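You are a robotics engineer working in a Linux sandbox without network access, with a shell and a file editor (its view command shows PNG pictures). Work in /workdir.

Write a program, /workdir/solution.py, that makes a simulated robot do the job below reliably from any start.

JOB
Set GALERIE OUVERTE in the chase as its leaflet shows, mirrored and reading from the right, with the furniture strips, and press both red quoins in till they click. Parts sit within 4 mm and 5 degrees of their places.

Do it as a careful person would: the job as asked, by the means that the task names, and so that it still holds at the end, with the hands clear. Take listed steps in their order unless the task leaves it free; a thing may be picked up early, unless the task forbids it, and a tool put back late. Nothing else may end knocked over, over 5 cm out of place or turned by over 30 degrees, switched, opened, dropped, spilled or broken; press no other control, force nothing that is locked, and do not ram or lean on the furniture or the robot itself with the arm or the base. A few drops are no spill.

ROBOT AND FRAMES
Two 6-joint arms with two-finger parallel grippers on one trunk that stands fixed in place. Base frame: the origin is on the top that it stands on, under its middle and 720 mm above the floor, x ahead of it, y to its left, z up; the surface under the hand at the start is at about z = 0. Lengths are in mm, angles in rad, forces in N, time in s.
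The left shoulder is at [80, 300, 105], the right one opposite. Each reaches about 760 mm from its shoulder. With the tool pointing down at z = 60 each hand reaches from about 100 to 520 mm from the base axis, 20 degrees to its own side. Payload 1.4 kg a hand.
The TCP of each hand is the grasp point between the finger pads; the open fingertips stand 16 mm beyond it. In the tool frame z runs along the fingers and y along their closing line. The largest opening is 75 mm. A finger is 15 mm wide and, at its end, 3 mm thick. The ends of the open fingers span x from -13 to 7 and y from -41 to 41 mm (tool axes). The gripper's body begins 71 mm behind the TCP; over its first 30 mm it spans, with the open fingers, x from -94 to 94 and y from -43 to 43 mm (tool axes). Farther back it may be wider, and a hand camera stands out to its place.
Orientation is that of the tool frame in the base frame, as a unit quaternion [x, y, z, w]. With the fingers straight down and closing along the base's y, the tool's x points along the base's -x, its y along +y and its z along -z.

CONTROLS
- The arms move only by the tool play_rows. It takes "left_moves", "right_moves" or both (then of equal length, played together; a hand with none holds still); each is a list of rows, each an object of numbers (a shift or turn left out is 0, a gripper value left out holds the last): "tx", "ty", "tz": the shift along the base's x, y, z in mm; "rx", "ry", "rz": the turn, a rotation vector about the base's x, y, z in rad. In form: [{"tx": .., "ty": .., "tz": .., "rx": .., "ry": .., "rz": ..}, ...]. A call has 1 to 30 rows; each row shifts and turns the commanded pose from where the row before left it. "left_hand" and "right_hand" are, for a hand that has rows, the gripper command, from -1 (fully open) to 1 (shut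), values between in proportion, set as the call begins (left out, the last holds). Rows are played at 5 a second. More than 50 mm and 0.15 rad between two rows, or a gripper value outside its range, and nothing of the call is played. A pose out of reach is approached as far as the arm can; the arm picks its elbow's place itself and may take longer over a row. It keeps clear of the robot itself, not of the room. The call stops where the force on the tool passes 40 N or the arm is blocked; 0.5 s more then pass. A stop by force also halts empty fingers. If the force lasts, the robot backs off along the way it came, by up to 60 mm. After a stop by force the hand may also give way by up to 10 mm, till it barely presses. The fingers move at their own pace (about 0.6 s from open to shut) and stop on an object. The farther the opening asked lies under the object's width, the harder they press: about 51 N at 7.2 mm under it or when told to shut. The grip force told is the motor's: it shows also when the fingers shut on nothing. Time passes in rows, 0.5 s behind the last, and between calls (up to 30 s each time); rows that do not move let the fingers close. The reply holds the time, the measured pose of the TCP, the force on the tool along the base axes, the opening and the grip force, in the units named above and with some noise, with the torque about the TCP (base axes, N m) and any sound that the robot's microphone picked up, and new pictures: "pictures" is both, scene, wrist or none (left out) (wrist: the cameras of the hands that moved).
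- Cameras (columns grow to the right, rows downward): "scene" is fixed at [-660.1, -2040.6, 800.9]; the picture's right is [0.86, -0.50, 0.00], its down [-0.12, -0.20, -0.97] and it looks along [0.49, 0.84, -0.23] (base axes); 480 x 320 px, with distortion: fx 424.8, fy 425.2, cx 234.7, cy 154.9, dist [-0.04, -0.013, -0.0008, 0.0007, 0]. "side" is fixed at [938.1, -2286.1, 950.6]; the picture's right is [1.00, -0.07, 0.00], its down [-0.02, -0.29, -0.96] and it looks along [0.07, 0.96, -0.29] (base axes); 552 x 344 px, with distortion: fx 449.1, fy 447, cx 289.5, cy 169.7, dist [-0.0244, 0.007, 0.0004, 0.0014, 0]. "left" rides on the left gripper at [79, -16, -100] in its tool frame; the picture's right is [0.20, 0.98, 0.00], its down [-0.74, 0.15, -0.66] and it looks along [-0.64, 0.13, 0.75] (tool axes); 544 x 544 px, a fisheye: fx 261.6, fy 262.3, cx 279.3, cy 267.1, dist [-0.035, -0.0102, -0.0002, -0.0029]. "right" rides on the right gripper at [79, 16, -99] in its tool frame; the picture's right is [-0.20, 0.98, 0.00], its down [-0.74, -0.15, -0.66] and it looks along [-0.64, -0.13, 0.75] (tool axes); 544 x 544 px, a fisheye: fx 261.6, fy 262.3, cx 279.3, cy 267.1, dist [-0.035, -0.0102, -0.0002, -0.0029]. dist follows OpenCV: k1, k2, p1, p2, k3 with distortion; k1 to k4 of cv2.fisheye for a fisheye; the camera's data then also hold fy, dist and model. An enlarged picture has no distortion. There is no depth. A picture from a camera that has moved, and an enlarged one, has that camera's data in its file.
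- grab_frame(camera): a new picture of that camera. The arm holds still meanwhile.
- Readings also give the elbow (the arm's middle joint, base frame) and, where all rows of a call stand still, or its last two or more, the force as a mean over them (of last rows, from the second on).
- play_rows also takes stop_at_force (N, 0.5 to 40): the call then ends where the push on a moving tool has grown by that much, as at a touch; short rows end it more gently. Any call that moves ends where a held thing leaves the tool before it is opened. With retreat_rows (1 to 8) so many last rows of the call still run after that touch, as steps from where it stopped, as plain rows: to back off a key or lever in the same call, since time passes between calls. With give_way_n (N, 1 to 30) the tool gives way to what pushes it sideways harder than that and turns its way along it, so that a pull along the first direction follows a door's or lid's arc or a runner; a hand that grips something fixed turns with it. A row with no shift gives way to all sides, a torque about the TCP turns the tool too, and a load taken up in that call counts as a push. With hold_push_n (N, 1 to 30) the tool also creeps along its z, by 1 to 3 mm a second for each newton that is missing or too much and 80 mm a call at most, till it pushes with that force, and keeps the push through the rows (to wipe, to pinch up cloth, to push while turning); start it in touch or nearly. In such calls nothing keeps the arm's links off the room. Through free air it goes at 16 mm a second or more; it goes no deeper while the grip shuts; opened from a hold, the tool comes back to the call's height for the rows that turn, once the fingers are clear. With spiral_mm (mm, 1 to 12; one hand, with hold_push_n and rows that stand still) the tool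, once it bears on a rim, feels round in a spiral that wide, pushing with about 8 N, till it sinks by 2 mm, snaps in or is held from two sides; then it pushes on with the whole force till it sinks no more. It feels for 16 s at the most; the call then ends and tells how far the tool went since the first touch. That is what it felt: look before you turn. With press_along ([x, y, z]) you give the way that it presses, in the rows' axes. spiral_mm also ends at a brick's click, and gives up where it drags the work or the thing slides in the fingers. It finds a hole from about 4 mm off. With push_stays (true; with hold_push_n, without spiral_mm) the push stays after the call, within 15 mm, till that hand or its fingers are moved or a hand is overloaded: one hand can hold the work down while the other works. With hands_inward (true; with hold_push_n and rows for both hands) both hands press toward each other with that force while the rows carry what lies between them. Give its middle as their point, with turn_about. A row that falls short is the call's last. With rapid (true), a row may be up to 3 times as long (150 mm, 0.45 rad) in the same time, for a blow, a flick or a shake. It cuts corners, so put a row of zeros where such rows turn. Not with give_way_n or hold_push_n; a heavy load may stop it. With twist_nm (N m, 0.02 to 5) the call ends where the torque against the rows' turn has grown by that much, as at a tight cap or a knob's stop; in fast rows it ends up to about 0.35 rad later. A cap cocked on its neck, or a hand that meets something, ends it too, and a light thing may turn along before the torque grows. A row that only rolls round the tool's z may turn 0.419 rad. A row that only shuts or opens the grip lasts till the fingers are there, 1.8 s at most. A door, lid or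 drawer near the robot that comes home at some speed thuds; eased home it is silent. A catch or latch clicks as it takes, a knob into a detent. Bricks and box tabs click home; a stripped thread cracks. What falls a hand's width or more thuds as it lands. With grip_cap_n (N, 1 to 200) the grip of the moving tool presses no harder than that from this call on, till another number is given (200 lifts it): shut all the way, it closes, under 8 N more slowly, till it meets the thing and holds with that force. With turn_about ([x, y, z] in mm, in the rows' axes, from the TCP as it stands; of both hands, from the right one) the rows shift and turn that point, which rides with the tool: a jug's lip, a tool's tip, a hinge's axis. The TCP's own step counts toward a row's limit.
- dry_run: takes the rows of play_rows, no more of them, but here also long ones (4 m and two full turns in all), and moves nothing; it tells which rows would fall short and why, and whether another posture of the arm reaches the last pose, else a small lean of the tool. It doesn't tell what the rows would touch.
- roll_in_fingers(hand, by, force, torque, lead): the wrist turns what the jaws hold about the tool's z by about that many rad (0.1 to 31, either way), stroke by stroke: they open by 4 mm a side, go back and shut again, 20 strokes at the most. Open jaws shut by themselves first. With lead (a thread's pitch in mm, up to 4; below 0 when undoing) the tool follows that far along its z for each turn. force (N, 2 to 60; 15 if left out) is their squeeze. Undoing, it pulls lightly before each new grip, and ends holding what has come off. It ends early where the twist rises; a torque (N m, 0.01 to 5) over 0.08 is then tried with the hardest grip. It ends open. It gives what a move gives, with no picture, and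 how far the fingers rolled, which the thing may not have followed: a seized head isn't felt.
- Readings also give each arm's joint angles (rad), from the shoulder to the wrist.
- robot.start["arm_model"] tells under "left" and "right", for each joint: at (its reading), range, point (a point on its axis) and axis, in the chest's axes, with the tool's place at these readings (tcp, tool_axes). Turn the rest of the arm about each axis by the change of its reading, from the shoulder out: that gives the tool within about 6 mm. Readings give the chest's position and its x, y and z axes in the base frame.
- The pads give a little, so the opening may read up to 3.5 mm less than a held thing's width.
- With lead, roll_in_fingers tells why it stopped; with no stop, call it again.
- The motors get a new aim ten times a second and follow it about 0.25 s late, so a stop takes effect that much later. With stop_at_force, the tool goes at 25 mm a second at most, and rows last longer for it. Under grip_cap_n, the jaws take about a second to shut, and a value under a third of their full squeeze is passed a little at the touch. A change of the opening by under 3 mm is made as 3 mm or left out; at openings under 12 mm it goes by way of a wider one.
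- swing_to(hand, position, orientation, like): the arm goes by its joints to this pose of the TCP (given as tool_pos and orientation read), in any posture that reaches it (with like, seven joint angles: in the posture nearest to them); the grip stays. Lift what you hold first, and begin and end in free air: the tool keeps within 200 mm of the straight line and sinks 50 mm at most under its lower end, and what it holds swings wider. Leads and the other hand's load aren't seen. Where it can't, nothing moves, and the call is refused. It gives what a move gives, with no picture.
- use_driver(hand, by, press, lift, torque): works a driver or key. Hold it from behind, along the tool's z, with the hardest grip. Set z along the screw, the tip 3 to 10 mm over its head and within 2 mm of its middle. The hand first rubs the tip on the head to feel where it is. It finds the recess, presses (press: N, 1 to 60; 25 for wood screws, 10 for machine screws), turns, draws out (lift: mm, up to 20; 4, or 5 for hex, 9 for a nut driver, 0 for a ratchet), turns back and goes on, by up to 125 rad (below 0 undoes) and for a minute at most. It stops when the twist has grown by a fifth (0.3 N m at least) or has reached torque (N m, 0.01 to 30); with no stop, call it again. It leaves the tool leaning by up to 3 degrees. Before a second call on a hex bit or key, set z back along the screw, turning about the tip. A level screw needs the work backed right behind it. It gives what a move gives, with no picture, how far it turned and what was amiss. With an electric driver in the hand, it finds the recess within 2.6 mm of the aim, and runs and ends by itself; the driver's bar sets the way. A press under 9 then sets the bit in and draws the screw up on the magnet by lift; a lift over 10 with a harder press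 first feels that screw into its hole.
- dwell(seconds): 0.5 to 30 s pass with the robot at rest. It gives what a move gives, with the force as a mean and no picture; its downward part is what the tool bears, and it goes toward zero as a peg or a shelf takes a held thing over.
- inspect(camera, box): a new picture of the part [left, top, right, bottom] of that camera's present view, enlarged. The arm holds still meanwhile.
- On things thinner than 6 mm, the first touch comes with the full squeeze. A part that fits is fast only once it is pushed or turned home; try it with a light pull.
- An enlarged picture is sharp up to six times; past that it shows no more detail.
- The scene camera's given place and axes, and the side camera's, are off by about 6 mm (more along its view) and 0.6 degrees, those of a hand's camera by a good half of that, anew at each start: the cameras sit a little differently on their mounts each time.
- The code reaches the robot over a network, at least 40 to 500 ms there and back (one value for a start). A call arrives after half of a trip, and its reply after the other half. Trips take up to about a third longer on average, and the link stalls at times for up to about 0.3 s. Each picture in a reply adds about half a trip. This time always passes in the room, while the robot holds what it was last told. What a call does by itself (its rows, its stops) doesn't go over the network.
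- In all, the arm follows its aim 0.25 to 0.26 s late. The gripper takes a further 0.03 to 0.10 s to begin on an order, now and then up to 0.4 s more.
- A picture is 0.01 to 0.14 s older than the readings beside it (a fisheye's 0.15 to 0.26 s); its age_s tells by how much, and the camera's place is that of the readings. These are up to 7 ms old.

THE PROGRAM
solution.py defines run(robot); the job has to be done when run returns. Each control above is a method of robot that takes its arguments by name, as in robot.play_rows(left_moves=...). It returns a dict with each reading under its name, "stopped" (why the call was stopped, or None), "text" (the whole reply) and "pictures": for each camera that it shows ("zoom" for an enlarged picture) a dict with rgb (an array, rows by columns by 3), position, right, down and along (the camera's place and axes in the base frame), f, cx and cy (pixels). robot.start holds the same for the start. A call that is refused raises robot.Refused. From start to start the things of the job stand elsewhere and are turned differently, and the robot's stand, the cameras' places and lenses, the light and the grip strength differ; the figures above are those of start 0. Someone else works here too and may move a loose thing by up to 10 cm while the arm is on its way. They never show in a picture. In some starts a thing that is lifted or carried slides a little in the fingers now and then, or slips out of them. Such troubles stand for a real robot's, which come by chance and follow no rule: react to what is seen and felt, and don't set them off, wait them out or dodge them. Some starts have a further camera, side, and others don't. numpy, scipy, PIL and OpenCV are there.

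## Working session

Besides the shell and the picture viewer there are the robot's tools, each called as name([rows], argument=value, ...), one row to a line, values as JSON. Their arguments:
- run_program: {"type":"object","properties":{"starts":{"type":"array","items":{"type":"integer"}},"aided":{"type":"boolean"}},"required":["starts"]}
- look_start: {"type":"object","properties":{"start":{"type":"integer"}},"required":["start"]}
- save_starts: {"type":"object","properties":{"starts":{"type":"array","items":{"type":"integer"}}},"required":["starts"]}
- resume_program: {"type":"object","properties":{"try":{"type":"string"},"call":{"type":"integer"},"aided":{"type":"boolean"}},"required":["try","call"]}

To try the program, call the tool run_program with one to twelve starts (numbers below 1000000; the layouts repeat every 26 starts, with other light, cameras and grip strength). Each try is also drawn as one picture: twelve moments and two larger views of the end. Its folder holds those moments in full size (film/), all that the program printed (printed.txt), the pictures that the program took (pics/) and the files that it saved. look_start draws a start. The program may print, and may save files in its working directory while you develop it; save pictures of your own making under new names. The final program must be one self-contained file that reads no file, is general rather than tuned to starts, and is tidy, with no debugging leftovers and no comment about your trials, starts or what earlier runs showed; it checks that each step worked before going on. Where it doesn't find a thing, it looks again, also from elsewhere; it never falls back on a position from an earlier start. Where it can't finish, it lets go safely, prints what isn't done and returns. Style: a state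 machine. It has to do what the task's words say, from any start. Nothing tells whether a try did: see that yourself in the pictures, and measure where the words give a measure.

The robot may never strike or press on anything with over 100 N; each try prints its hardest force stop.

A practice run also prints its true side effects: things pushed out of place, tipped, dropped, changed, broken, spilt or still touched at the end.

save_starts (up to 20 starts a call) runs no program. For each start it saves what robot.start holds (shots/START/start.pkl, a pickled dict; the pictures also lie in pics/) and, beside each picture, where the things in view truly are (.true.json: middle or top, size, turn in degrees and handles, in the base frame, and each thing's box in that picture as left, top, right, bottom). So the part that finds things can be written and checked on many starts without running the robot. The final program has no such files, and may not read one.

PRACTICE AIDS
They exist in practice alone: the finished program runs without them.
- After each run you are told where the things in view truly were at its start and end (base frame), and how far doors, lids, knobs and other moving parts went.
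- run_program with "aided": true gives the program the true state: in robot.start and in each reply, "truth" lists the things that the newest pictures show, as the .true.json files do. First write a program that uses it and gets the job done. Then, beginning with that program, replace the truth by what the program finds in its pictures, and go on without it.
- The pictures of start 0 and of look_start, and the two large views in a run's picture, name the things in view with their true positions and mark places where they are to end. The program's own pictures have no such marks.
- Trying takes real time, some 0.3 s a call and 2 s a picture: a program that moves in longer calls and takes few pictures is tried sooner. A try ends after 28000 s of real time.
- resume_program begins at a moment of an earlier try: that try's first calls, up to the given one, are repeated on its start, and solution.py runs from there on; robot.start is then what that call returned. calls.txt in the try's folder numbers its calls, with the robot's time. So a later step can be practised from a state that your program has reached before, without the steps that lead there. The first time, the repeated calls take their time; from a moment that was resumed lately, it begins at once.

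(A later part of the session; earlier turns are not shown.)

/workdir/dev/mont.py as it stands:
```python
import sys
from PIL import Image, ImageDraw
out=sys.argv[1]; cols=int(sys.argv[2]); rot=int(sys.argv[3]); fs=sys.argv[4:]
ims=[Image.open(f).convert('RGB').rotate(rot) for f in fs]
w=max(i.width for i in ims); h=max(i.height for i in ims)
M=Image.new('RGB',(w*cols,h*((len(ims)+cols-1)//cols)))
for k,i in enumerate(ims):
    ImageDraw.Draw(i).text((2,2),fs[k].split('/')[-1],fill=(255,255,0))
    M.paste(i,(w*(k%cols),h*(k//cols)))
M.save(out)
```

View /workdir/dev/above.png

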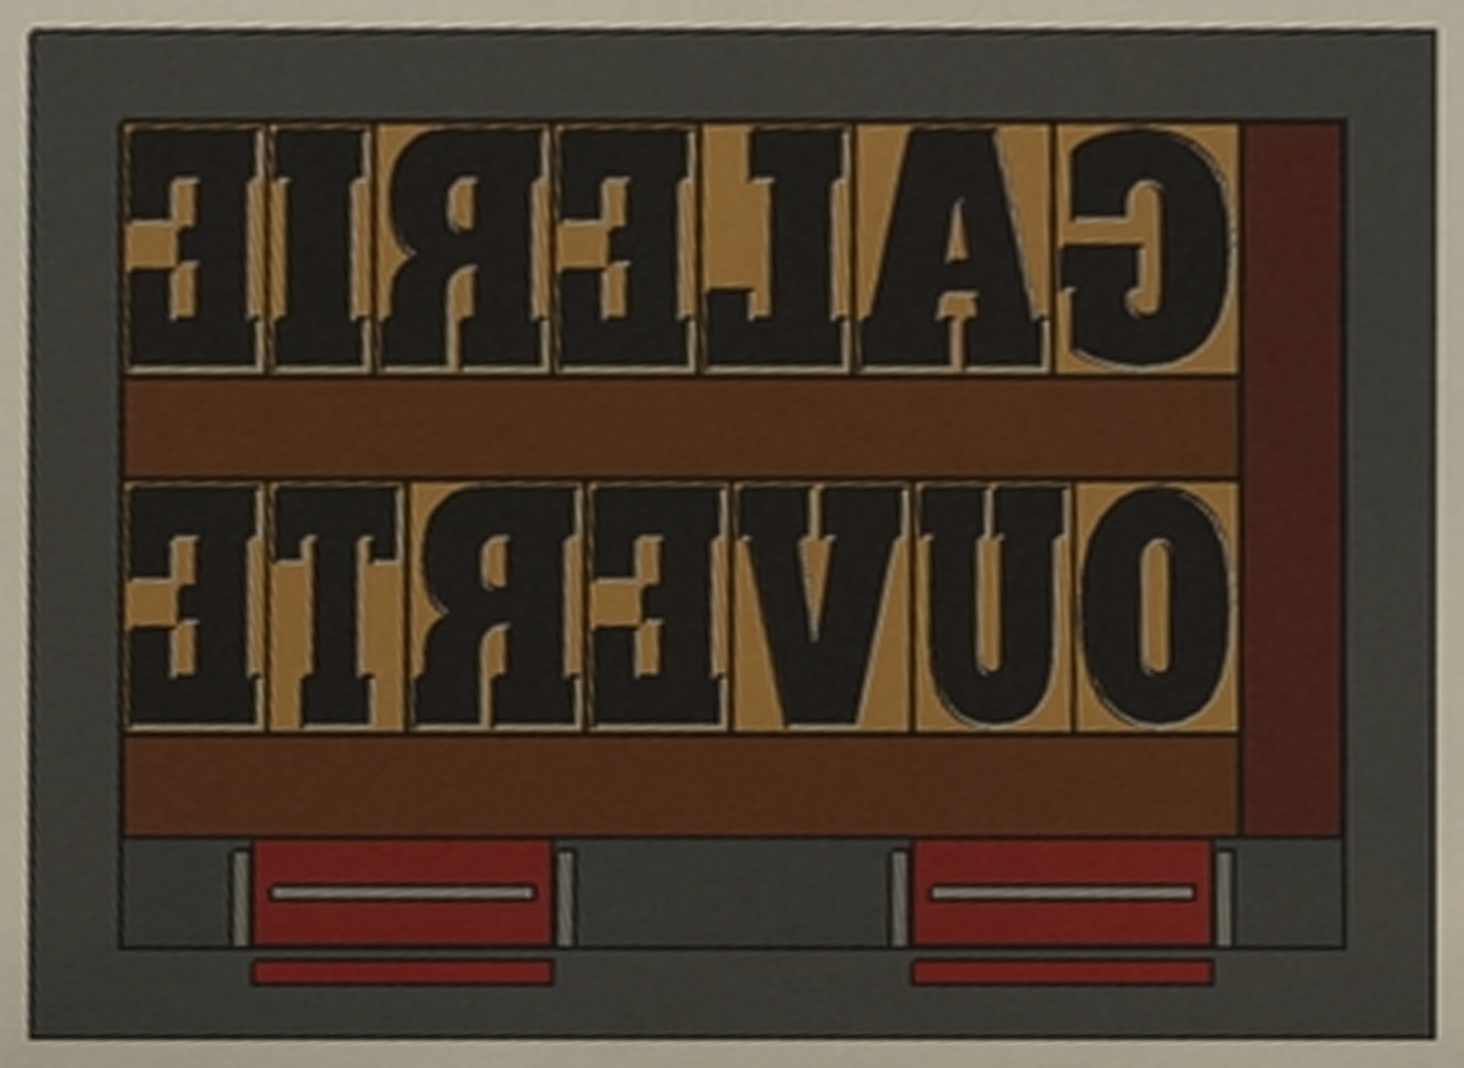

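```bash
cd /workdir
cat > dev/exp.py <<'EOF'
import numpy as np, pickle
from scipy.spatial.transform import Rotation as Rot
DOWN = Rot.from_quat([0,1,0,0])
def ori(yaw=0,pitch=0,roll=0):
    return (Rot.from_euler('z',yaw,degrees=True)*Rot.from_euler('y',-pitch,degrees=True)*Rot.from_euler('x',roll,degrees=True)*DOWN)
KEYS=['tx','ty','tz','rx','ry','rz']
class X:
    def __init__(s,robot):
        s.r=robot; s.last=robot.start; s.log=[]
        s.cmd={h:(np.array(s.last[h+'_tool_pos'],float),Rot.from_quat(s.last[h+'_orientation'])) for h in ('left','right')}
        s.rec('start',robot.start)
    def rec(s,tag,r,**kw):
        s.last=r
        s.log.append(dict(tag=tag,r=r,cmd={h:(c[0].copy(),c[1].as_quat()) for h,c in s.cmd.items()},**kw))
    def go(s,h,p,R=None,tag='go',step=30,still=1,**kw):
        p0,R0=s.cmd[h]; R=R0 if R is None else R
        d=np.array(p,float)-p0; rv=(R*R0.inv()).as_rotvec()
        n=int(max(np.ceil(np.linalg.norm(d)/step),np.ceil(np.linalg.norm(rv)/0.14),1))
        row=dict(zip(KEYS,map(float,np.r_[d,rv]/n)))
        r=s.r.play_rows(**{h+'_moves':[row]*n+[{}]*still},**kw)
        s.cmd[h]=(np.array(p,float),R)
        if r['stopped'] or 'out of reach' in r['text']:
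            print(tag,'STOP',r['stopped'],[l for l in r['text'].split('\n') if 'reach' in l])
            s.cmd[h]=(np.array(r[h+'_tool_pos'],float),Rot.from_quat(r[h+'_orientation']))
        s.rec(tag,r); return r
    def by(s,h,d,**kw): return s.go(h,s.cmd[h][0]+d,**kw)
    def pic(s,h,tag='pic',box=None):
        r=s.r.grab_frame(camera=h) if box is None else s.r.inspect(camera=h,box=box)
        s.log.append(dict(tag=tag,r=r,hand=h,cmd={h:(c[0].copy(),c[1].as_quat()) for h,c in s.cmd.items()},last=s.last)); return r
    def save(s): pickle.dump(s.log,open('log.pkl','wb'))
EOF
cat > solution.py <<'EOF'
import sys; sys.path.insert(0,'/workdir/dev')
from exp import *
def run(robot):
    x=X(robot)
    x.go('right',[330,-114,90],ori(90)); x.pic('right')
    for ax in range(3):
        e=np.eye(3)[ax]
        for sg,n in ((1,8),(-1,14),(1,6)):
            for i in range(n):
                x.by('right',e*sg*1.0,tag='step%d'%ax,still=0)
            x.pic('right',tag='steppic')
    for p,o in [([330,-114,130],(0,0)),([300,-180,100],(0,0)),([300,-40,100],(0,0)),([360,-114,70],(0,0)),([300,-114,70],(45,0)),
                ([337,-190,70],(90,0)),([337,-110,70],(90,0)),([337,-30,70],(90,0)),([270,-30,70],(90,0)),([270,-110,70],(90,0)),([270,-190,70],(90,0)),
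                ([270,-250,90],(90,0)),([300,-300,110],(90,0)),([300,-114,150],(90,0)),([300,-114,150],(0,15)),([280,0,90],(90,0)),([280,40,90],(90,0))]:
        x.go('right',p,ori(*o)); x.pic('right',tag='cal')
    x.go('right',[300,0,100],ori(0))
    x.go('left',[300,170,90],ori(-90,45)); x.pic('left',tag='fing')
    x.pic('left',tag='fing',box=[200,40,360,200])
    x.go('right',[300,0,100],ori(90)); x.pic('left',tag='fing',box=[200,40,360,200])
    x.go('right',[300,0,100],ori(90),right_hand=1,still=4); x.pic('left',tag='fing',box=[200,40,360,200])
    x.save()
EOF
```

```text
(no output)
```

run_program(starts=[0])

```text
start 0: the program ran to its end; ended at 121 s after 137 calls; force stops 0; side effects: none; picture: runs/008_start0/film.png
truly, at the start (base frame, mm): iron chase middle [288.0, -114.0, 20.0], turned -90.0 degrees; letter g block middle [229.0, -344.0, 24.0], turned -93.0 degrees; letter a block middle [307.0, 251.0, 24.0], turned -90.0 degrees; letter l block middle [309.0, -344.0, 24.0], turned -87.0 degrees; letter e block middle [389.0, -344.0, 24.0], turned -91.0 degrees; letter r block middle [227.0, 251.0, 24.0], turned -88.0 degrees; letter i block middle [229.0, -404.0, 24.0], turned -92.0 degrees; letter e block middle [387.0, 316.0, 24.0], turned -89.0 degrees; long furniture strip middle [423.0, 96.0, 20.0], turned -90.0 degrees; letter o block middle [308.0, -284.0, 24.0], turned -92.0 degrees; letter u block middle [387.0, 251.0, 24.0], turned -89.0 degrees; letter v block middle [227.0, 316.0, 24.0], turned -93.0 degrees; letter e block middle [307.0, 316.0, 24.0], turned -90.0 degrees; letter r block middle [388.0, -284.0, 24.0], turned -87.0 degrees; letter t block middle [228.0, -284.0, 24.0], turned -91.0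 degrees; letter e block middle [309.0, -404.0, 24.0], turned -88.0 degrees
truly, at the end (base frame, mm): iron chase middle [288.0, -114.0, 20.0], turned -90.0 degrees; letter g block middle [229.0, -344.0, 24.0], turned -93.0 degrees; letter a block middle [307.0, 251.0, 24.0], turned -90.0 degrees; letter l block middle [309.0, -344.0, 24.0], turned -87.0 degrees; letter e block middle [389.0, -344.0, 24.0], turned -91.0 degrees; letter r block middle [227.0, 251.0, 24.0], turned -88.0 degrees; letter i block middle [229.0, -404.0, 24.0], turned -92.0 degrees; letter e block middle [387.0, 316.0, 24.0], turned -89.0 degrees; long furniture strip middle [423.0, 96.0, 20.0], turned -90.0 degrees; letter o block middle [308.0, -284.0, 24.0], turned -92.0 degrees; letter u block middle [387.0, 251.0, 24.0], turned -89.0 degrees; letter v block middle [227.0, 316.0, 24.0], turned -93.0 degrees; letter r block middle [388.0, -284.0, 24.0], turned -87.0 degrees; letter t block middle [228.0, -284.0, 24.0], turned -91.0 degrees; letter e block middle [309.0, -404.0, 24.0], turned -88.0 degrees; long furniture strip middle [423.0, -134.0, 20.0], turned -90.0 degrees
```

```bash
cd /workdir; cat runs/008_start0/printed.txt; python3 - <<'EOF'
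import pickle, numpy as np
import matplotlib; matplotlib.use('Agg')
EOF
python3 - <<'EOF'
import pickle, numpy as np
np.set_printoptions(precision=1,suppress=True,linewidth=200)
L=pickle.load(open('runs/008_start0/log.pkl','rb'))
print(L[1]['r'].keys()); print(L[2]['r'].keys())
for e in L:
    if e['tag'].startswith('step') and e['tag']!='steppic':
        r=e['r']; print(e['tag'][-1],e['cmd']['right'][0]-[330,-114,90],np.array(r['right_tool_pos'])-[330,-114,90],np.array(r['right_contact_force']),(np.array(r['right_joint angles'])*1000).astype(int)[[0,1,3,4,5,6]])
EOF
python3 dev/mont.py /tmp/m.png 2 180 $(ls runs/008_start0/pics/*.png | tail -4)
```

```text
dict_keys(['stopped', 'text', 'time_s', 'left_tool_pos', 'left_orientation', 'left_contact_force', 'left_ft_torque', 'left_grip_width', 'left_gripper_force', 'left_joint angles', 'left_elbow', 'right_tool_pos', 'right_orientation', 'right_contact_force', 'right_ft_torque', 'right_grip_width', 'right_gripper_force', 'right_joint angles', 'right_elbow', "right joints allow a turn about the tool's z of", 'chest position', 'chest axes', 'pictures'])
dict_keys(['stopped', 'text', 'taken', 'pictures'])
0 [1. 0. 0.] [ 0.3 -0.7  0.8] [-1.  -1.  -1.3] [ 702  325 1583 1237 1567 -864]
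0 [2. 0. 0.] [ 0.3 -0.6  0.8] [-1.3 -0.1 -0.3] [ 702  325 1583 1237 1567 -864]
0 [3. 0. 0.] [ 1.6 -0.8  0.1] [-2.7 -2.  -0.4] [ 700  328 1580 1237 1567 -867]
0 [4. 0. 0.] [ 1.5 -0.8  0.2] [-2.2 -1.4 -1.1] [ 700  328 1580 1237 1567 -867]
0 [5. 0. 0.] [ 3.3 -0.2  0.8] [-1.9 -0.6 -0.2] [ 698  332 1573 1237 1567 -869]
0 [6. 0. 0.] [3.7 0.1 0.7] [-8.4 -4.4 -3.1] [ 698  335 1569 1239 1567 -871]
0 [7. 0. 0.] [6.3 0.9 1.5] [-1.7 -0.3 -0.1] [ 695  340 1559 1239 1567 -873]
0 [8. 0. 0.] [6.8 0.4 1.4] [-0.8 -0.4 -0.7] [ 693  340 1559 1239 1567 -876]
0 [7. 0. 0.] [6.8 0.4 1.4] [-0.5 -0.7  0.1] [ 693  340 1559 1239 1567 -876]
0 [6. 0. 0.] [5.9 0.  0.3] [1.4 0.3 0.4] [ 695  339 1564 1237 1567 -876]
0 [5. 0. 0.] [ 4.  -0.4 -1. ] [1.8 0.8 0.3] [ 696  339 1571 1237 1567 -874]
0 [4. 0. 0.] [ 4.  -0.5 -1.1] [0.7 0.2 1. ] [ 696  339 1571 1237 1567 -874]
0 [3. 0. 0.] [ 4.  -0.6 -1.8] [1.9 2.3 3.4] [ 695  339 1574 1236 1567 -873]
0 [2. 0. 0.] [ 3.   0.1 -1.5] [2.6 1.9 0.3] [ 698  339 1574 1236 1567 -871]
0 [1. 0. 0.] [ 2.2 -1.  -1.9] [1.3 1.  0.5] [ 698  335 1581 1234 1567 -873]
0 [0. 0. 0.] [ 1.3 -1.3 -1.7] [5.8 3.1 2.1] [ 700  330 1585 1234 1567 -871]
0 [-1.  0.  0.] [-0.3 -0.8 -1.2] [2.6 2.3 0. ] [ 703  326 1588 1234 1567 -867]
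0 [-2.  0.  0.] [-1.5 -1.  -1.4] [1.4 0.4 0.5] [ 705  325 1592 1234 1567 -866]
0 [-3.  0.  0.] [-2.  -0.5 -1.4] [ 0.6  0.4 -2.2] [ 707  325 1592 1234 1567 -864]
0 [-4.  0.  0.] [-2.5 -0.6 -1.6] [ 2.6  0.6 -0.5] [ 707  321 1597 1232 1567 -862]
0 [-5.  0.  0.] [-3.8 -2.1 -1.5] [3.5 2.5 0.6] [ 707  316 1606 1229 1567 -862]
0 [-6.  0.  0.] [-4.6 -1.3 -1.4] [0.7 0.8 0.1] [ 710  316 1606 1230 1567 -859]
0 [-5.  0.  0.] [-4.5 -1.3 -1.5] [ 1.2  0.3 -0.5] [ 710  316 1606 1230 1567 -859]
0 [-4.  0.  0.] [-4.4 -1.3 -1.5] [-1.5 -2.8 -1.5] [ 710  316 1604 1230 1567 -859]
0 [-3.  0.  0.] [-4.3 -1.1 -1.5] [-0.5 -0.2 -1.4] [ 710  316 1604 1230 1567 -859]
0 [-2.  0.  0.] [-4.2 -1.2 -1.6] [-0.8 -0.4 -1.2] [ 709  316 1604 1230 1567 -859]
0 [-1.  0.  0.] [-2.8 -0.2 -0.4] [-2.  -1.7 -0.9] [ 709  318 1597 1230 1567 -859]
0 [0. 0. 0.] [-2.  -0.8 -0.2] [-1.3 -0.1 -0.9] [ 705  318 1597 1230 1567 -862]
1 [0. 1. 0.] [-0.4  0.2  0.3] [-6.5 -4.9 -3.4] [ 705  323 1587 1232 1567 -862]
1 [0. 2. 0.] [-0.3  1.6  0.9] [-2.  -3.1 -1. ] [ 709  323 1585 1232 1567 -860]
1 [0. 3. 0.] [-0.2  2.2  0. ] [-1.2 -0.6 -1.4] [ 709  326 1583 1230 1567 -860]
1 [0. 4. 0.] [-0.2  2.2  0.1] [-1.9 -1.4 -0.3] [ 709  326 1583 1230 1567 -860]
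1 [0. 5. 0.] [-0.3  3.4 -0.6] [-1.4 -1.4 -1.6] [ 712  330 1580 1230 1567 -857]
1 [0. 6. 0.] [0.8 4.4 0. ] [-1.3 -1.6 -0.2] [ 712  333 1573 1232 1567 -857]
1 [0. 7. 0.] [ 0.1  5.4 -0.4] [-0.6 -1.5 -0.9] [ 716  333 1573 1232 1567 -853]
1 [0. 8. 0.] [0.3 7.  0.1] [-1.3 -2.  -0.5] [ 719  339 1566 1234 1567 -850]
1 [0. 7. 0.] [0.5 6.8 0.1] [-0.2 -1.9  0.7] [ 717  339 1566 1234 1567 -852]
1 [0. 6. 0.] [ 0.3  6.6 -0.1] [0.8 0.8 0. ] [ 717  337 1567 1234 1567 -852]
1 [0. 5. 0.] [0.4 6.2 0. ] [1.2 1.6 0.1] [ 716  337 1567 1234 1567 -852]
1 [0. 4. 0.] [-0.4  4.9 -1. ] [2.5 2.5 1.3] [ 716  337 1573 1234 1567 -852]
1 [0. 3. 0.] [-0.5  4.  -1.4] [1.6 1.9 0.5] [ 714  335 1576 1234 1567 -853]
1 [0. 2. 0.] [-1.6  2.4 -1.9] [-3.9 -1.5 -2. ] [ 712  332 1583 1234 1567 -855]
1 [0. 1. 0.] [-0.8  1.4 -1.7] [1.3 3.4 0.1] [ 709  332 1583 1234 1567 -859]
1 [0. 0. 0.] [-0.6  0.7 -1.8] [3.4 3.7 1.4] [ 707  330 1587 1232 1567 -860]
1 [ 0. -1.  0.] [-0.1 -0.5 -1.3] [2.5 2.1 1.1] [ 703  328 1587 1232 1567 -864]
1 [ 0. -2.  0.] [-0.5 -1.4 -1. ] [3.1 3.9 2.7] [ 702  323 1592 1232 1567 -866]
1 [ 0. -3.  0.] [-0.7 -1.3 -0.9] [ 1.7  2.2 -0.4] [ 702  323 1592 1232 1567 -866]
1 [ 0. -4.  0.] [-1.2 -3.7 -1.1] [1.2 1.8 1.1] [ 698  318 1599 1232 1567 -871]
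1 [ 0. -5.  0.] [-1.3 -3.7 -1.1] [0.2 1.5 0.9] [ 698  318 1599 1232 1567 -869]
1 [ 0. -6.  0.] [-0.6 -5.3 -1.3] [2.  3.1 0.4] [ 695  316 1602 1232 1569 -874]
1 [ 0. -5.  0.] [-0.7 -5.2 -1.4] [ 1.8  1.9 -0.1] [ 695  316 1602 1232 1569 -874]
1 [ 0. -4.  0.] [-0.7 -5.2 -1.4] [1.6 1.5 0. ] [ 695  316 1602 1232 1569 -874]
1 [ 0. -3.  0.] [-1.  -4.5 -1.3] [ 0.  -0.1 -0.8] [ 696  316 1602 1232 1567 -874]
1 [ 0. -2.  0.] [-1.6 -3.7 -1.1] [ 0.5 -1.  -0.2] [ 700  316 1602 1232 1567 -871]
1 [ 0. -1.  0.] [-1.5 -2.9 -0.6] [-0.6 -2.4 -0.6] [ 702  318 1599 1232 1567 -869]
1 [0. 0. 0.] [-0.9 -2.1 -0.2] [3.7 1.9 1. ] [ 702  318 1595 1232 1567 -869]
2 [0. 0. 1.] [ 0.1 -1.5  0.9] [-0.7 -0.6 -0.4] [ 702  318 1590 1234 1567 -869]
2 [0. 0. 2.] [-0.1 -1.6  1.1] [-1.5 -0.7 -0.9] [ 702  318 1590 1234 1567 -869]
2 [0. 0. 3.] [ 1.4 -1.4  3.1] [3.9 4.2 1.2] [ 698  318 1581 1237 1567 -869]
2 [0. 0. 4.] [ 0.5 -1.2  3.5] [-0.4 -1.  -0.3] [ 702  318 1580 1243 1567 -869]
2 [0. 0. 5.] [0.8 0.3 5.4] [-2.1 -2.1 -0.9] [ 703  319 1569 1248 1567 -866]
2 [0. 0. 6.] [ 0.3 -0.2  5.5] [-0.7 -1.  -0.4] [ 703  319 1569 1250 1567 -866]
2 [0. 0. 7.] [0.2 0.  6.6] [-1.4 -2.1 -1.6] [ 703  319 1566 1257 1567 -866]
2 [0. 0. 8.] [ 0.7 -0.5  7.1] [ 1.4  1.7 -1.5] [ 702  319 1564 1257 1567 -866]
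2 [0. 0. 7.] [0.7 0.2 7. ] [3.2 1.6 1.7] [ 703  319 1564 1255 1567 -866]
2 [0. 0. 6.] [ 0.6 -1.   6.2] [-2.5 -2.3 -1.7] [ 700  319 1566 1255 1567 -867]
2 [0. 0. 5.] [ 0.2 -0.4  5.7] [0.  0.  1.5] [ 703  319 1569 1253 1567 -866]
2 [0. 0. 4.] [ 0.2 -0.4  5.2] [1.2 0.6 0.9] [ 703  319 1571 1251 1567 -866]
2 [0. 0. 3.] [ 0.  -0.7  3.9] [0.7 0.3 1.5] [ 703  319 1576 1244 1567 -866]
2 [0. 0. 2.] [ 0.1 -0.4  3.7] [-0.5 -0.5  0.4] [ 703  321 1576 1244 1567 -866]
2 [0. 0. 1.] [-0.2 -0.8  2.1] [1.1 1.  0.7] [ 703  319 1583 1239 1567 -866]
2 [0. 0. 0.] [-0.2 -0.9  2. ] [ 0.  -0.8  0.4] [ 703  319 1583 1239 1567 -866]
2 [ 0.  0. -1.] [-0.1 -0.4  0.7] [1.  1.  0.4] [ 703  319 1588 1232 1567 -866]
2 [ 0.  0. -2.] [ 0.1 -0.1  0. ] [ 0.2 -1.3  0.6] [ 703  321 1590 1229 1567 -866]
2 [ 0.  0. -3.] [-0.1 -0.1 -1.6] [-3.2 -3.7 -0.4] [ 705  323 1593 1225 1567 -866]
2 [ 0.  0. -4.] [ 0.4  0.1 -2.3] [ 0.4 -0.1  0.5] [ 703  323 1597 1220 1567 -866]
2 [ 0.  0. -5.] [ 0.5  0.  -2.8] [0.4 0.7 0.8] [ 703  323 1599 1218 1567 -866]
2 [ 0.  0. -6.] [ 0.3  0.5 -4. ] [0.6 1.  1.1] [ 705  323 1604 1213 1567 -866]
2 [ 0.  0. -5.] [ 0.   0.3 -4. ] [-3.  -4.7 -1.2] [ 705  323 1604 1215 1567 -866]
2 [ 0.  0. -4.] [ 0.2  0.2 -3.9] [ 0.6 -0.4 -0.4] [ 705  321 1604 1213 1567 -866]
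2 [ 0.  0. -3.] [-0.1 -0.5 -4. ] [-0.1 -0.4 -0.3] [ 703  323 1604 1215 1567 -866]
2 [ 0.  0. -2.] [ 0.1 -0.7 -3. ] [-0.7 -1.1 -1.3] [ 703  323 1600 1218 1567 -866]
2 [ 0.  0. -1.] [-0.1 -0.4 -1.7] [-1.5 -1.4 -0.8] [ 703  323 1595 1225 1567 -864]
2 [0. 0. 0.] [ 0.8 -0.5  0.1] [1.3 1.5 1.1] [ 702  321 1588 1229 1567 -864]Traceback (most recent call last):
  File "<stdin>", line 2, in <module>
ModuleNotFoundError: No module named 'matplotlib'
```

View /tmp/m.png

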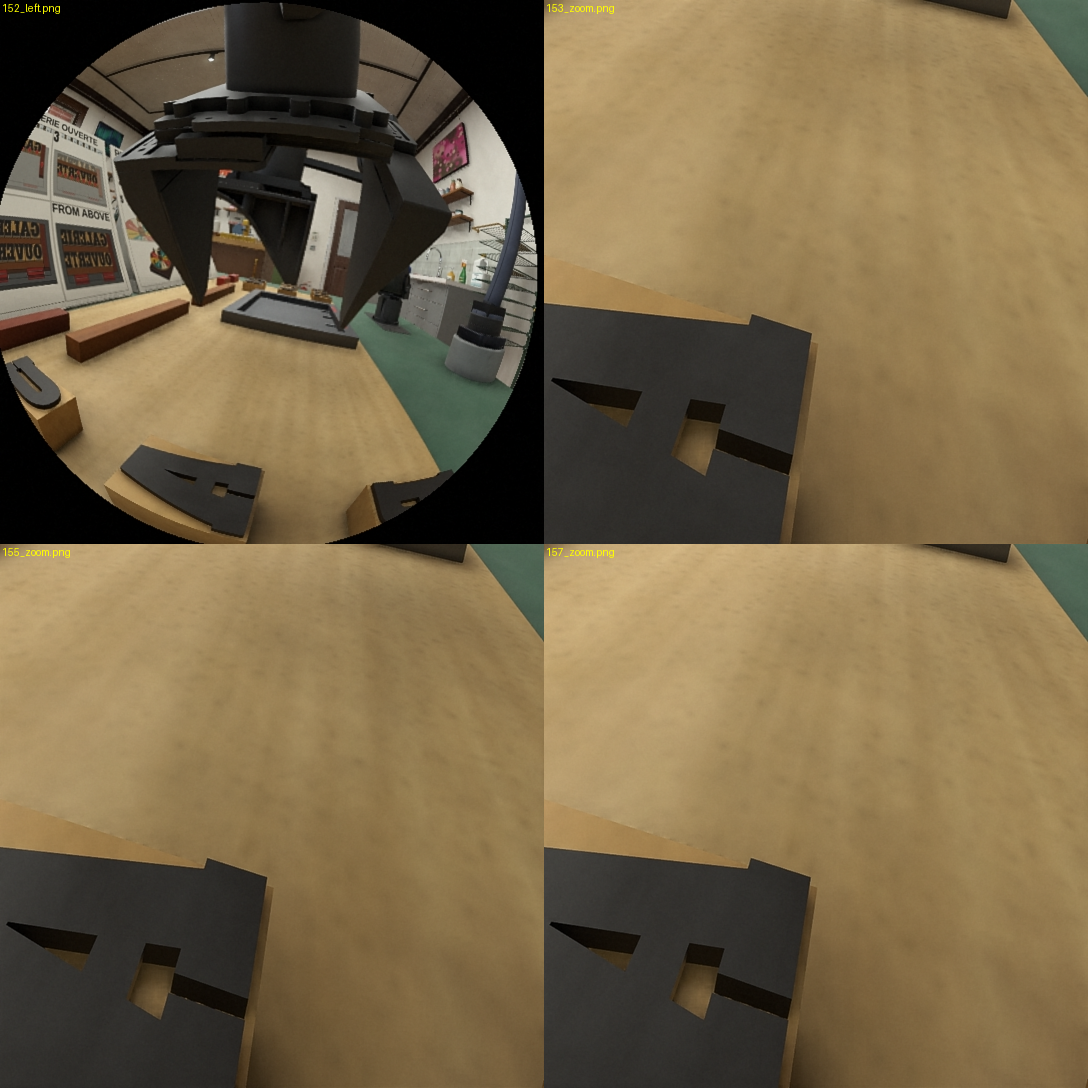

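```bash
cd /workdir
cat runs/008_start0/pics/153_zoom.json; echo; cat runs/008_start0/pics/152_left.json; echo
cat > dev/vis0.py <<'EOF'
import numpy as np, cv2
from scipy.spatial.transform import Rotation as Rot
from scipy.ndimage import map_coordinates
from scipy.optimize import least_squares
def T(R,p):
    M=np.eye(4); M[:3,:3]=R; M[:3,3]=p; return M
def inv(M): return T(M[:3,:3].T,-M[:3,:3].T@M[:3,3])
def app(M,P): return P@M[:3,:3].T+M[:3,3]
def exp6(x): return T(Rot.from_rotvec(x[3:6]).as_matrix(),x[:3])
def campose(p):
    R=np.array([p['right'],p['down'],p['along']],float).T
    U,_,V=np.linalg.svd(R); return T(U@V,np.array(p['position'],float))
def project(p,P):
    if p.get('model')=='fisheye':
        r=np.hypot(P[:,0],P[:,1])+1e-9; th=np.arctan2(r,P[:,2]); k=p['dist']; t2=th*th
        d=th*(1+t2*(k[0]+t2*(k[1]+t2*(k[2]+t2*k[3]))))/r
    else: d=1/np.maximum(P[:,2],1e-3)
    return np.c_[p['f']*d*P[:,0]+p['cx'],p.get('fy',p['f'])*d*P[:,1]+p['cy']]
def rectify(p,C,z,x0,x1,y0,y1,s):
    xs=np.arange(x1,x0,-1/s); ys=np.arange(y1,y0,-1/s)
    X,Y=np.meshgrid(xs,ys,indexing='ij')
    uv=project(p,app(inv(C),np.c_[X.ravel(),Y.ravel(),np.full(X.size,z)])).astype(np.float32).reshape(*X.shape,2)
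    return cv2.remap(p['rgb'],uv[...,0],uv[...,1],cv2.INTER_CUBIC)
EOF
cat > /tmp/a.py <<'EOF'
import sys; sys.path.insert(0,'/workdir/dev')
from vis0 import *
import pickle
L=pickle.load(open('runs/008_start0/log.pkl','rb'))
ims=[]
for e in L:
    if e['tag']=='cal':
        p=e['r']['pictures']['right']; C=campose(p)
        im=rectify(p,C,28,288-110,288+110,-114-140,-114+140,1.2)
        cv2.rectangle(im,(int(23*1.2),int(26*1.2)),(int(257*1.2),int(194*1.2)),(0,255,0),1); ims.append(im)
ims+= [ims[0]*0]*(20-len(ims))
M=np.vstack([np.hstack(ims[i:i+5]) for i in range(0,20,5)])
cv2.imwrite('/tmp/m.png',M[...,::-1])
print(L[2]['r']['taken'],L[2]['r']['text'])
EOF
python3 /tmp/a.py
```

```text
{"position": [284.1, 297.0, 104.2], "right": [0.9778, 0.1499, -0.1462], "down": [0.1569, -0.0623, 0.9856], "along": [0.1386, -0.9868, -0.0844], "f": 501.1, "cx": 269.5, "cy": 675.3, "age_s": 0.168}
{"position": [284.1, 297.0, 104.2], "right": [0.9778, 0.1498, -0.1462], "down": [0.1569, -0.0623, 0.9856], "along": [0.1386, -0.9868, -0.0844], "f": 261.6, "cx": 279.3, "cy": 267.1, "fy": 262.3, "dist": [-0.035, -0.0102, -0.0002, -0.0029], "model": "fisheye", "age_s": 0.175}
 taken
```

View /tmp/m.png

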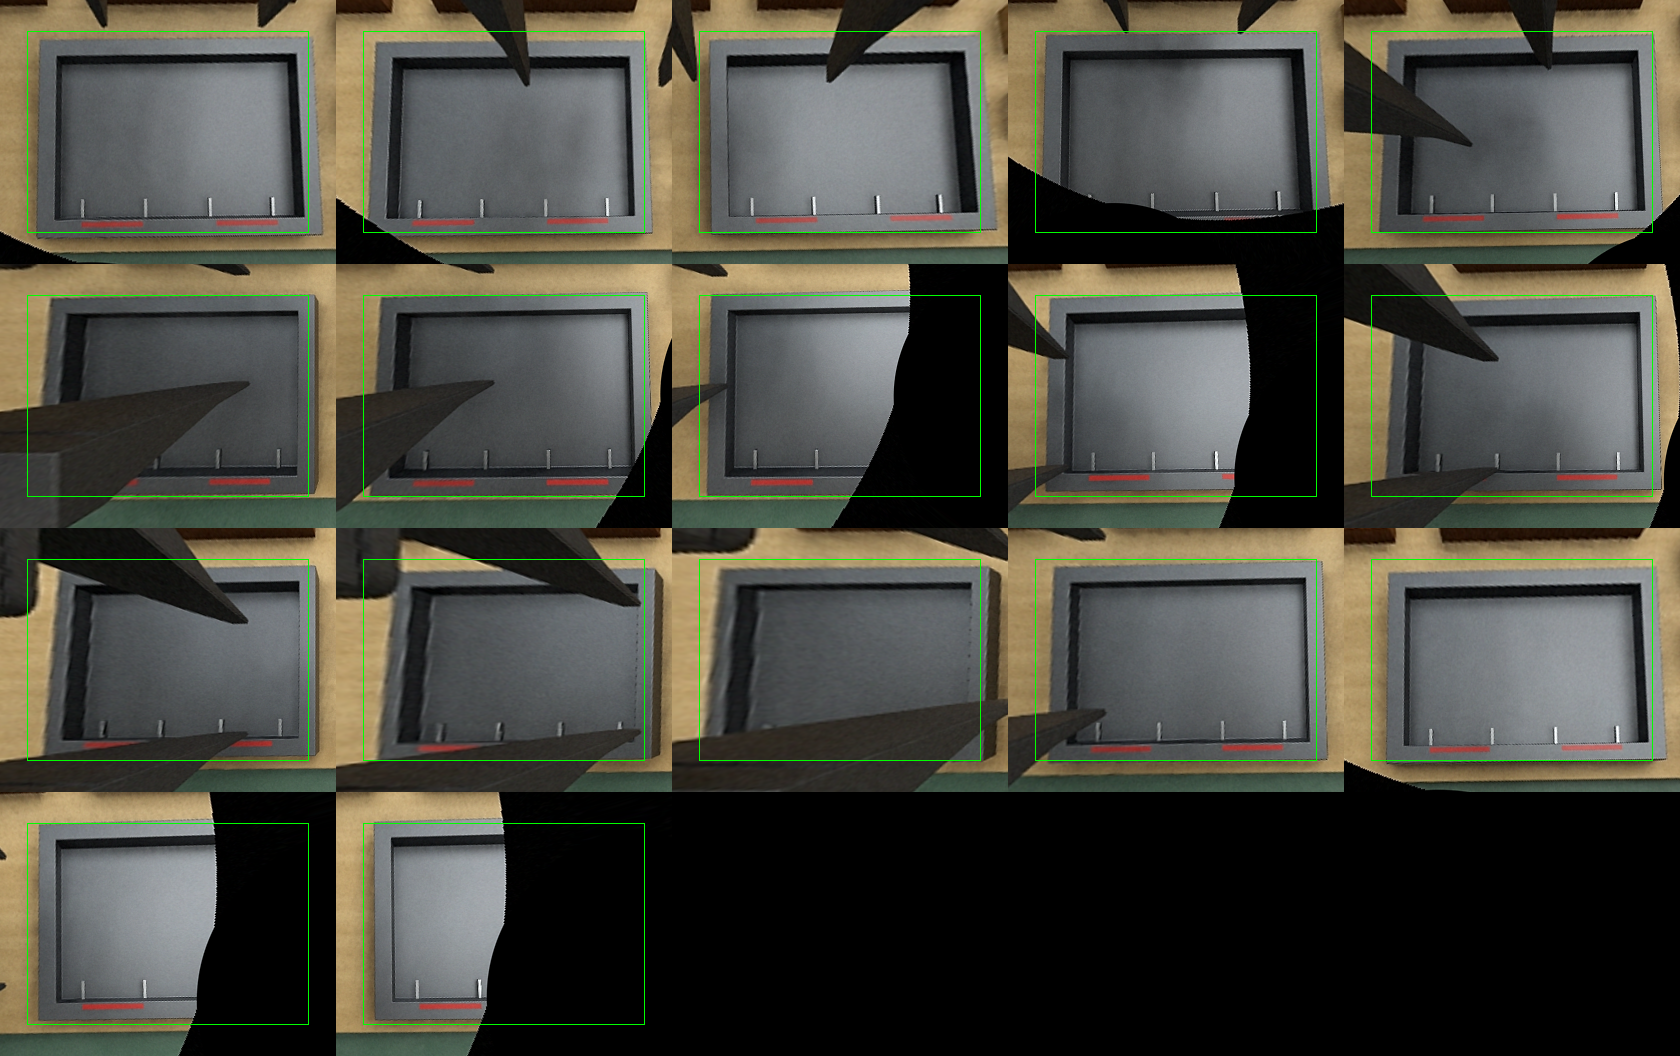

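```bash
cd /workdir; cat > solution.py <<'EOF'
import sys; sys.path.insert(0,'/workdir/dev')
from exp import *
from vis0 import *
def run(robot):
    x=X(robot)
    seen={}
    def note(r):
        for t in r.get('truth',[]): seen[(t['name'],tuple(t['centre']))]=t
    def zoom(h,P,half,tag):
        r=x.pic(h,tag=tag+'_fish'); note(r); p=r['pictures'][h]
        u=project(p,app(inv(campose(p)),np.array([P],float)))[0]
        u=np.clip(u,half,544-half)
        note(x.pic(h,tag=tag,box=[float(u[0]-half),float(u[1]-half),float(u[0]+half),float(u[1]+half)]))
    for n,P in dict(G=(229,-344),I=(229,-404),T=(228,-284),O=(308,-284),L=(309,-344),E=(309,-404),R=(388,-284)).items():
        x.go('right',[P[0]+25,P[1]-10,80],ori(0)); zoom('right',[*P,35],62,'glyph'+n)
    x.go('right',[450,-310,80],ori(0)); zoom('right',[470,-284,25],62,'quoin'); zoom('right',[470,-354,25],62,'quoin')
    x.go('right',[410,-180,100],ori(0)); zoom('right',[423,-200,25],62,'strip')
    x.go('right',[410,-134,100],ori(90)); zoom('right',[423,-200,25],62,'strip')
    for n,P in dict(U=(387,251),A=(307,251),V=(227,316)).items():
        x.go('left',[P[0]+25,P[1]+10,80],ori(0)); zoom('left',[*P,35],62,'glyph'+n)
    x.go('left',[450,216,80],ori(0)); zoom('left',[473,216,25],100,'short')
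    for p,o in [([400,100,100],(0,0)),([330,100,130],(0,0)),([300,100,130],(-45,0)),([280,60,100],(-90,0)),([280,60,70],(0,0)),([300,200,130],(0,0)),([300,300,150],(0,0)),([300,280,100],(-90,0))]:
        x.go('left',p,ori(*o)); note(x.pic('left',tag='call'))
    x.go('left',[300,200,130],ori(-90,0))
    x.go('right',[300,0,100],ori(0))
    x.go('left',[300,150,125],ori(-90,40)); 
    x.go('right',[300,0,100],ori(0)); zoom('left',[300,0,110],50,'fing')
    x.go('right',[300,0,100],ori(90)); zoom('left',[300,0,110],60,'fing')
    x.go('right',[300,0,100],ori(90),right_hand=1,still=4); zoom('left',[300,0,110],45,'fing')
    x.go('right',[300,0,100],ori(0)); zoom('left',[300,0,110],45,'fing')
    x.go('left',[300,250,150],ori(0,0))
    x.go('right',[300,-114,80],ori(90))
    for g in (1,0.5,0,-0.3,-0.6,-1):
        r=x.go('right',[300,-114,80],ori(90),right_hand=g,still=5); print(g,r['right_grip_width']); x.pic('right',tag='open%g'%g)
    for t in seen.values():
        if 'letter' not in t['name']: print(t)
    x.save()
EOF
```

```text
(no output)
```

run_program(starts=[0], aided=true)

```text
start 0: the program ran to its end; ended at 84 s after 89 calls; force stops 0; side effects: none; picture: runs/009_start0/film.png
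truly, at the start (base frame, mm): iron chase middle [288.0, -114.0, 20.0], turned -90.0 degrees; letter g block middle [229.0, -344.0, 24.0], turned -93.0 degrees; letter a block middle [307.0, 251.0, 24.0], turned -90.0 degrees; letter l block middle [309.0, -344.0, 24.0], turned -87.0 degrees; letter e block middle [389.0, -344.0, 24.0], turned -91.0 degrees; letter r block middle [227.0, 251.0, 24.0], turned -88.0 degrees; letter i block middle [229.0, -404.0, 24.0], turned -92.0 degrees; letter e block middle [387.0, 316.0, 24.0], turned -89.0 degrees; long furniture strip middle [423.0, 96.0, 20.0], turned -90.0 degrees; letter o block middle [308.0, -284.0, 24.0], turned -92.0 degrees; letter u block middle [387.0, 251.0, 24.0], turned -89.0 degrees; letter v block middle [227.0, 316.0, 24.0], turned -93.0 degrees; letter e block middle [307.0, 316.0, 24.0], turned -90.0 degrees; letter r block middle [388.0, -284.0, 24.0], turned -87.0 degrees; letter t block middle [228.0, -284.0, 24.0], turned -91.0 degrees; letter e block middle [309.0, -404.0, 24.0], turned -88.0 degrees
truly, at the end (base frame, mm): iron chase middle [288.0, -114.0, 20.0], turned -90.0 degrees; letter g block middle [229.0, -344.0, 24.0], turned -93.0 degrees; letter a block middle [307.0, 251.0, 24.0], turned -90.0 degrees; letter l block middle [309.0, -344.0, 24.0], turned -87.0 degrees; letter e block middle [389.0, -344.0, 24.0], turned -91.0 degrees; letter r block middle [227.0, 251.0, 24.0], turned -88.0 degrees; letter i block middle [229.0, -404.0, 24.0], turned -92.0 degrees; letter e block middle [387.0, 316.0, 24.0], turned -89.0 degrees; long furniture strip middle [423.0, 96.0, 20.0], turned -90.0 degrees; letter o block middle [308.0, -284.0, 24.0], turned -92.0 degrees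; letter u block middle [387.0, 251.0, 24.0], turned -89.0 degrees; letter v block middle [227.0, 316.0, 24.0], turned -93.0 degrees; letter r block middle [388.0, -284.0, 24.0], turned -87.0 degrees; letter t block middle [228.0, -284.0, 24.0], turned -91.0 degrees; letter e block middle [309.0, -404.0, 24.0], turned -88.0 degrees; long furniture strip middle [423.0, -134.0, 20.0], turned -90.0 degrees
1 0.0
0.5 19.0
0 36.9
-0.3 49.0
-0.6 60.0
-1 74.9
{'name': 'iron chase', 'centre': [288.0, -114.0, 20.0], 'size': [234.0, 168.0, 16.0], 'yaw': -90.0, 'tilt': 0, 'foot_top_z': [12.0, 28.0]}
{'name': 'long furniture strip', 'centre': [423.0, 96.0, 20.0], 'size': [186.0, 17.0, 16.0], 'yaw': -90.0, 'tilt': 0, 'foot_top_z': [12.0, 28.0]}
```

```bash
cd /workdir
cat > /tmp/a.py <<'EOF'
import pickle, numpy as np, cv2
L=pickle.load(open('runs/009_start0/log.pkl','rb'))
def ims(f): return [list(e['r']['pictures'].values())[0]['rgb'][::-1,::-1] for e in L if f(e['tag']) and e['r'].get('pictures')]
def mont(I,c,o,s=1):
    I=[cv2.resize(i,None,fx=s,fy=s,interpolation=cv2.INTER_AREA) for i in I]; I+=[I[0]*0]*(-len(I)%c)
    cv2.imwrite(o,np.vstack([np.hstack(I[i:i+c]) for i in range(0,len(I),c)])[...,::-1])
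mont(ims(lambda t:(t.startswith('glyph') or t in('quoin','strip','short')) and 'fish' not in t),5,'/tmp/m.png',0.6)
mont(ims(lambda t:t=='fing'),2,'/tmp/m2.png')
EOF
python3 /tmp/a.py
```

```text
(no output)
```

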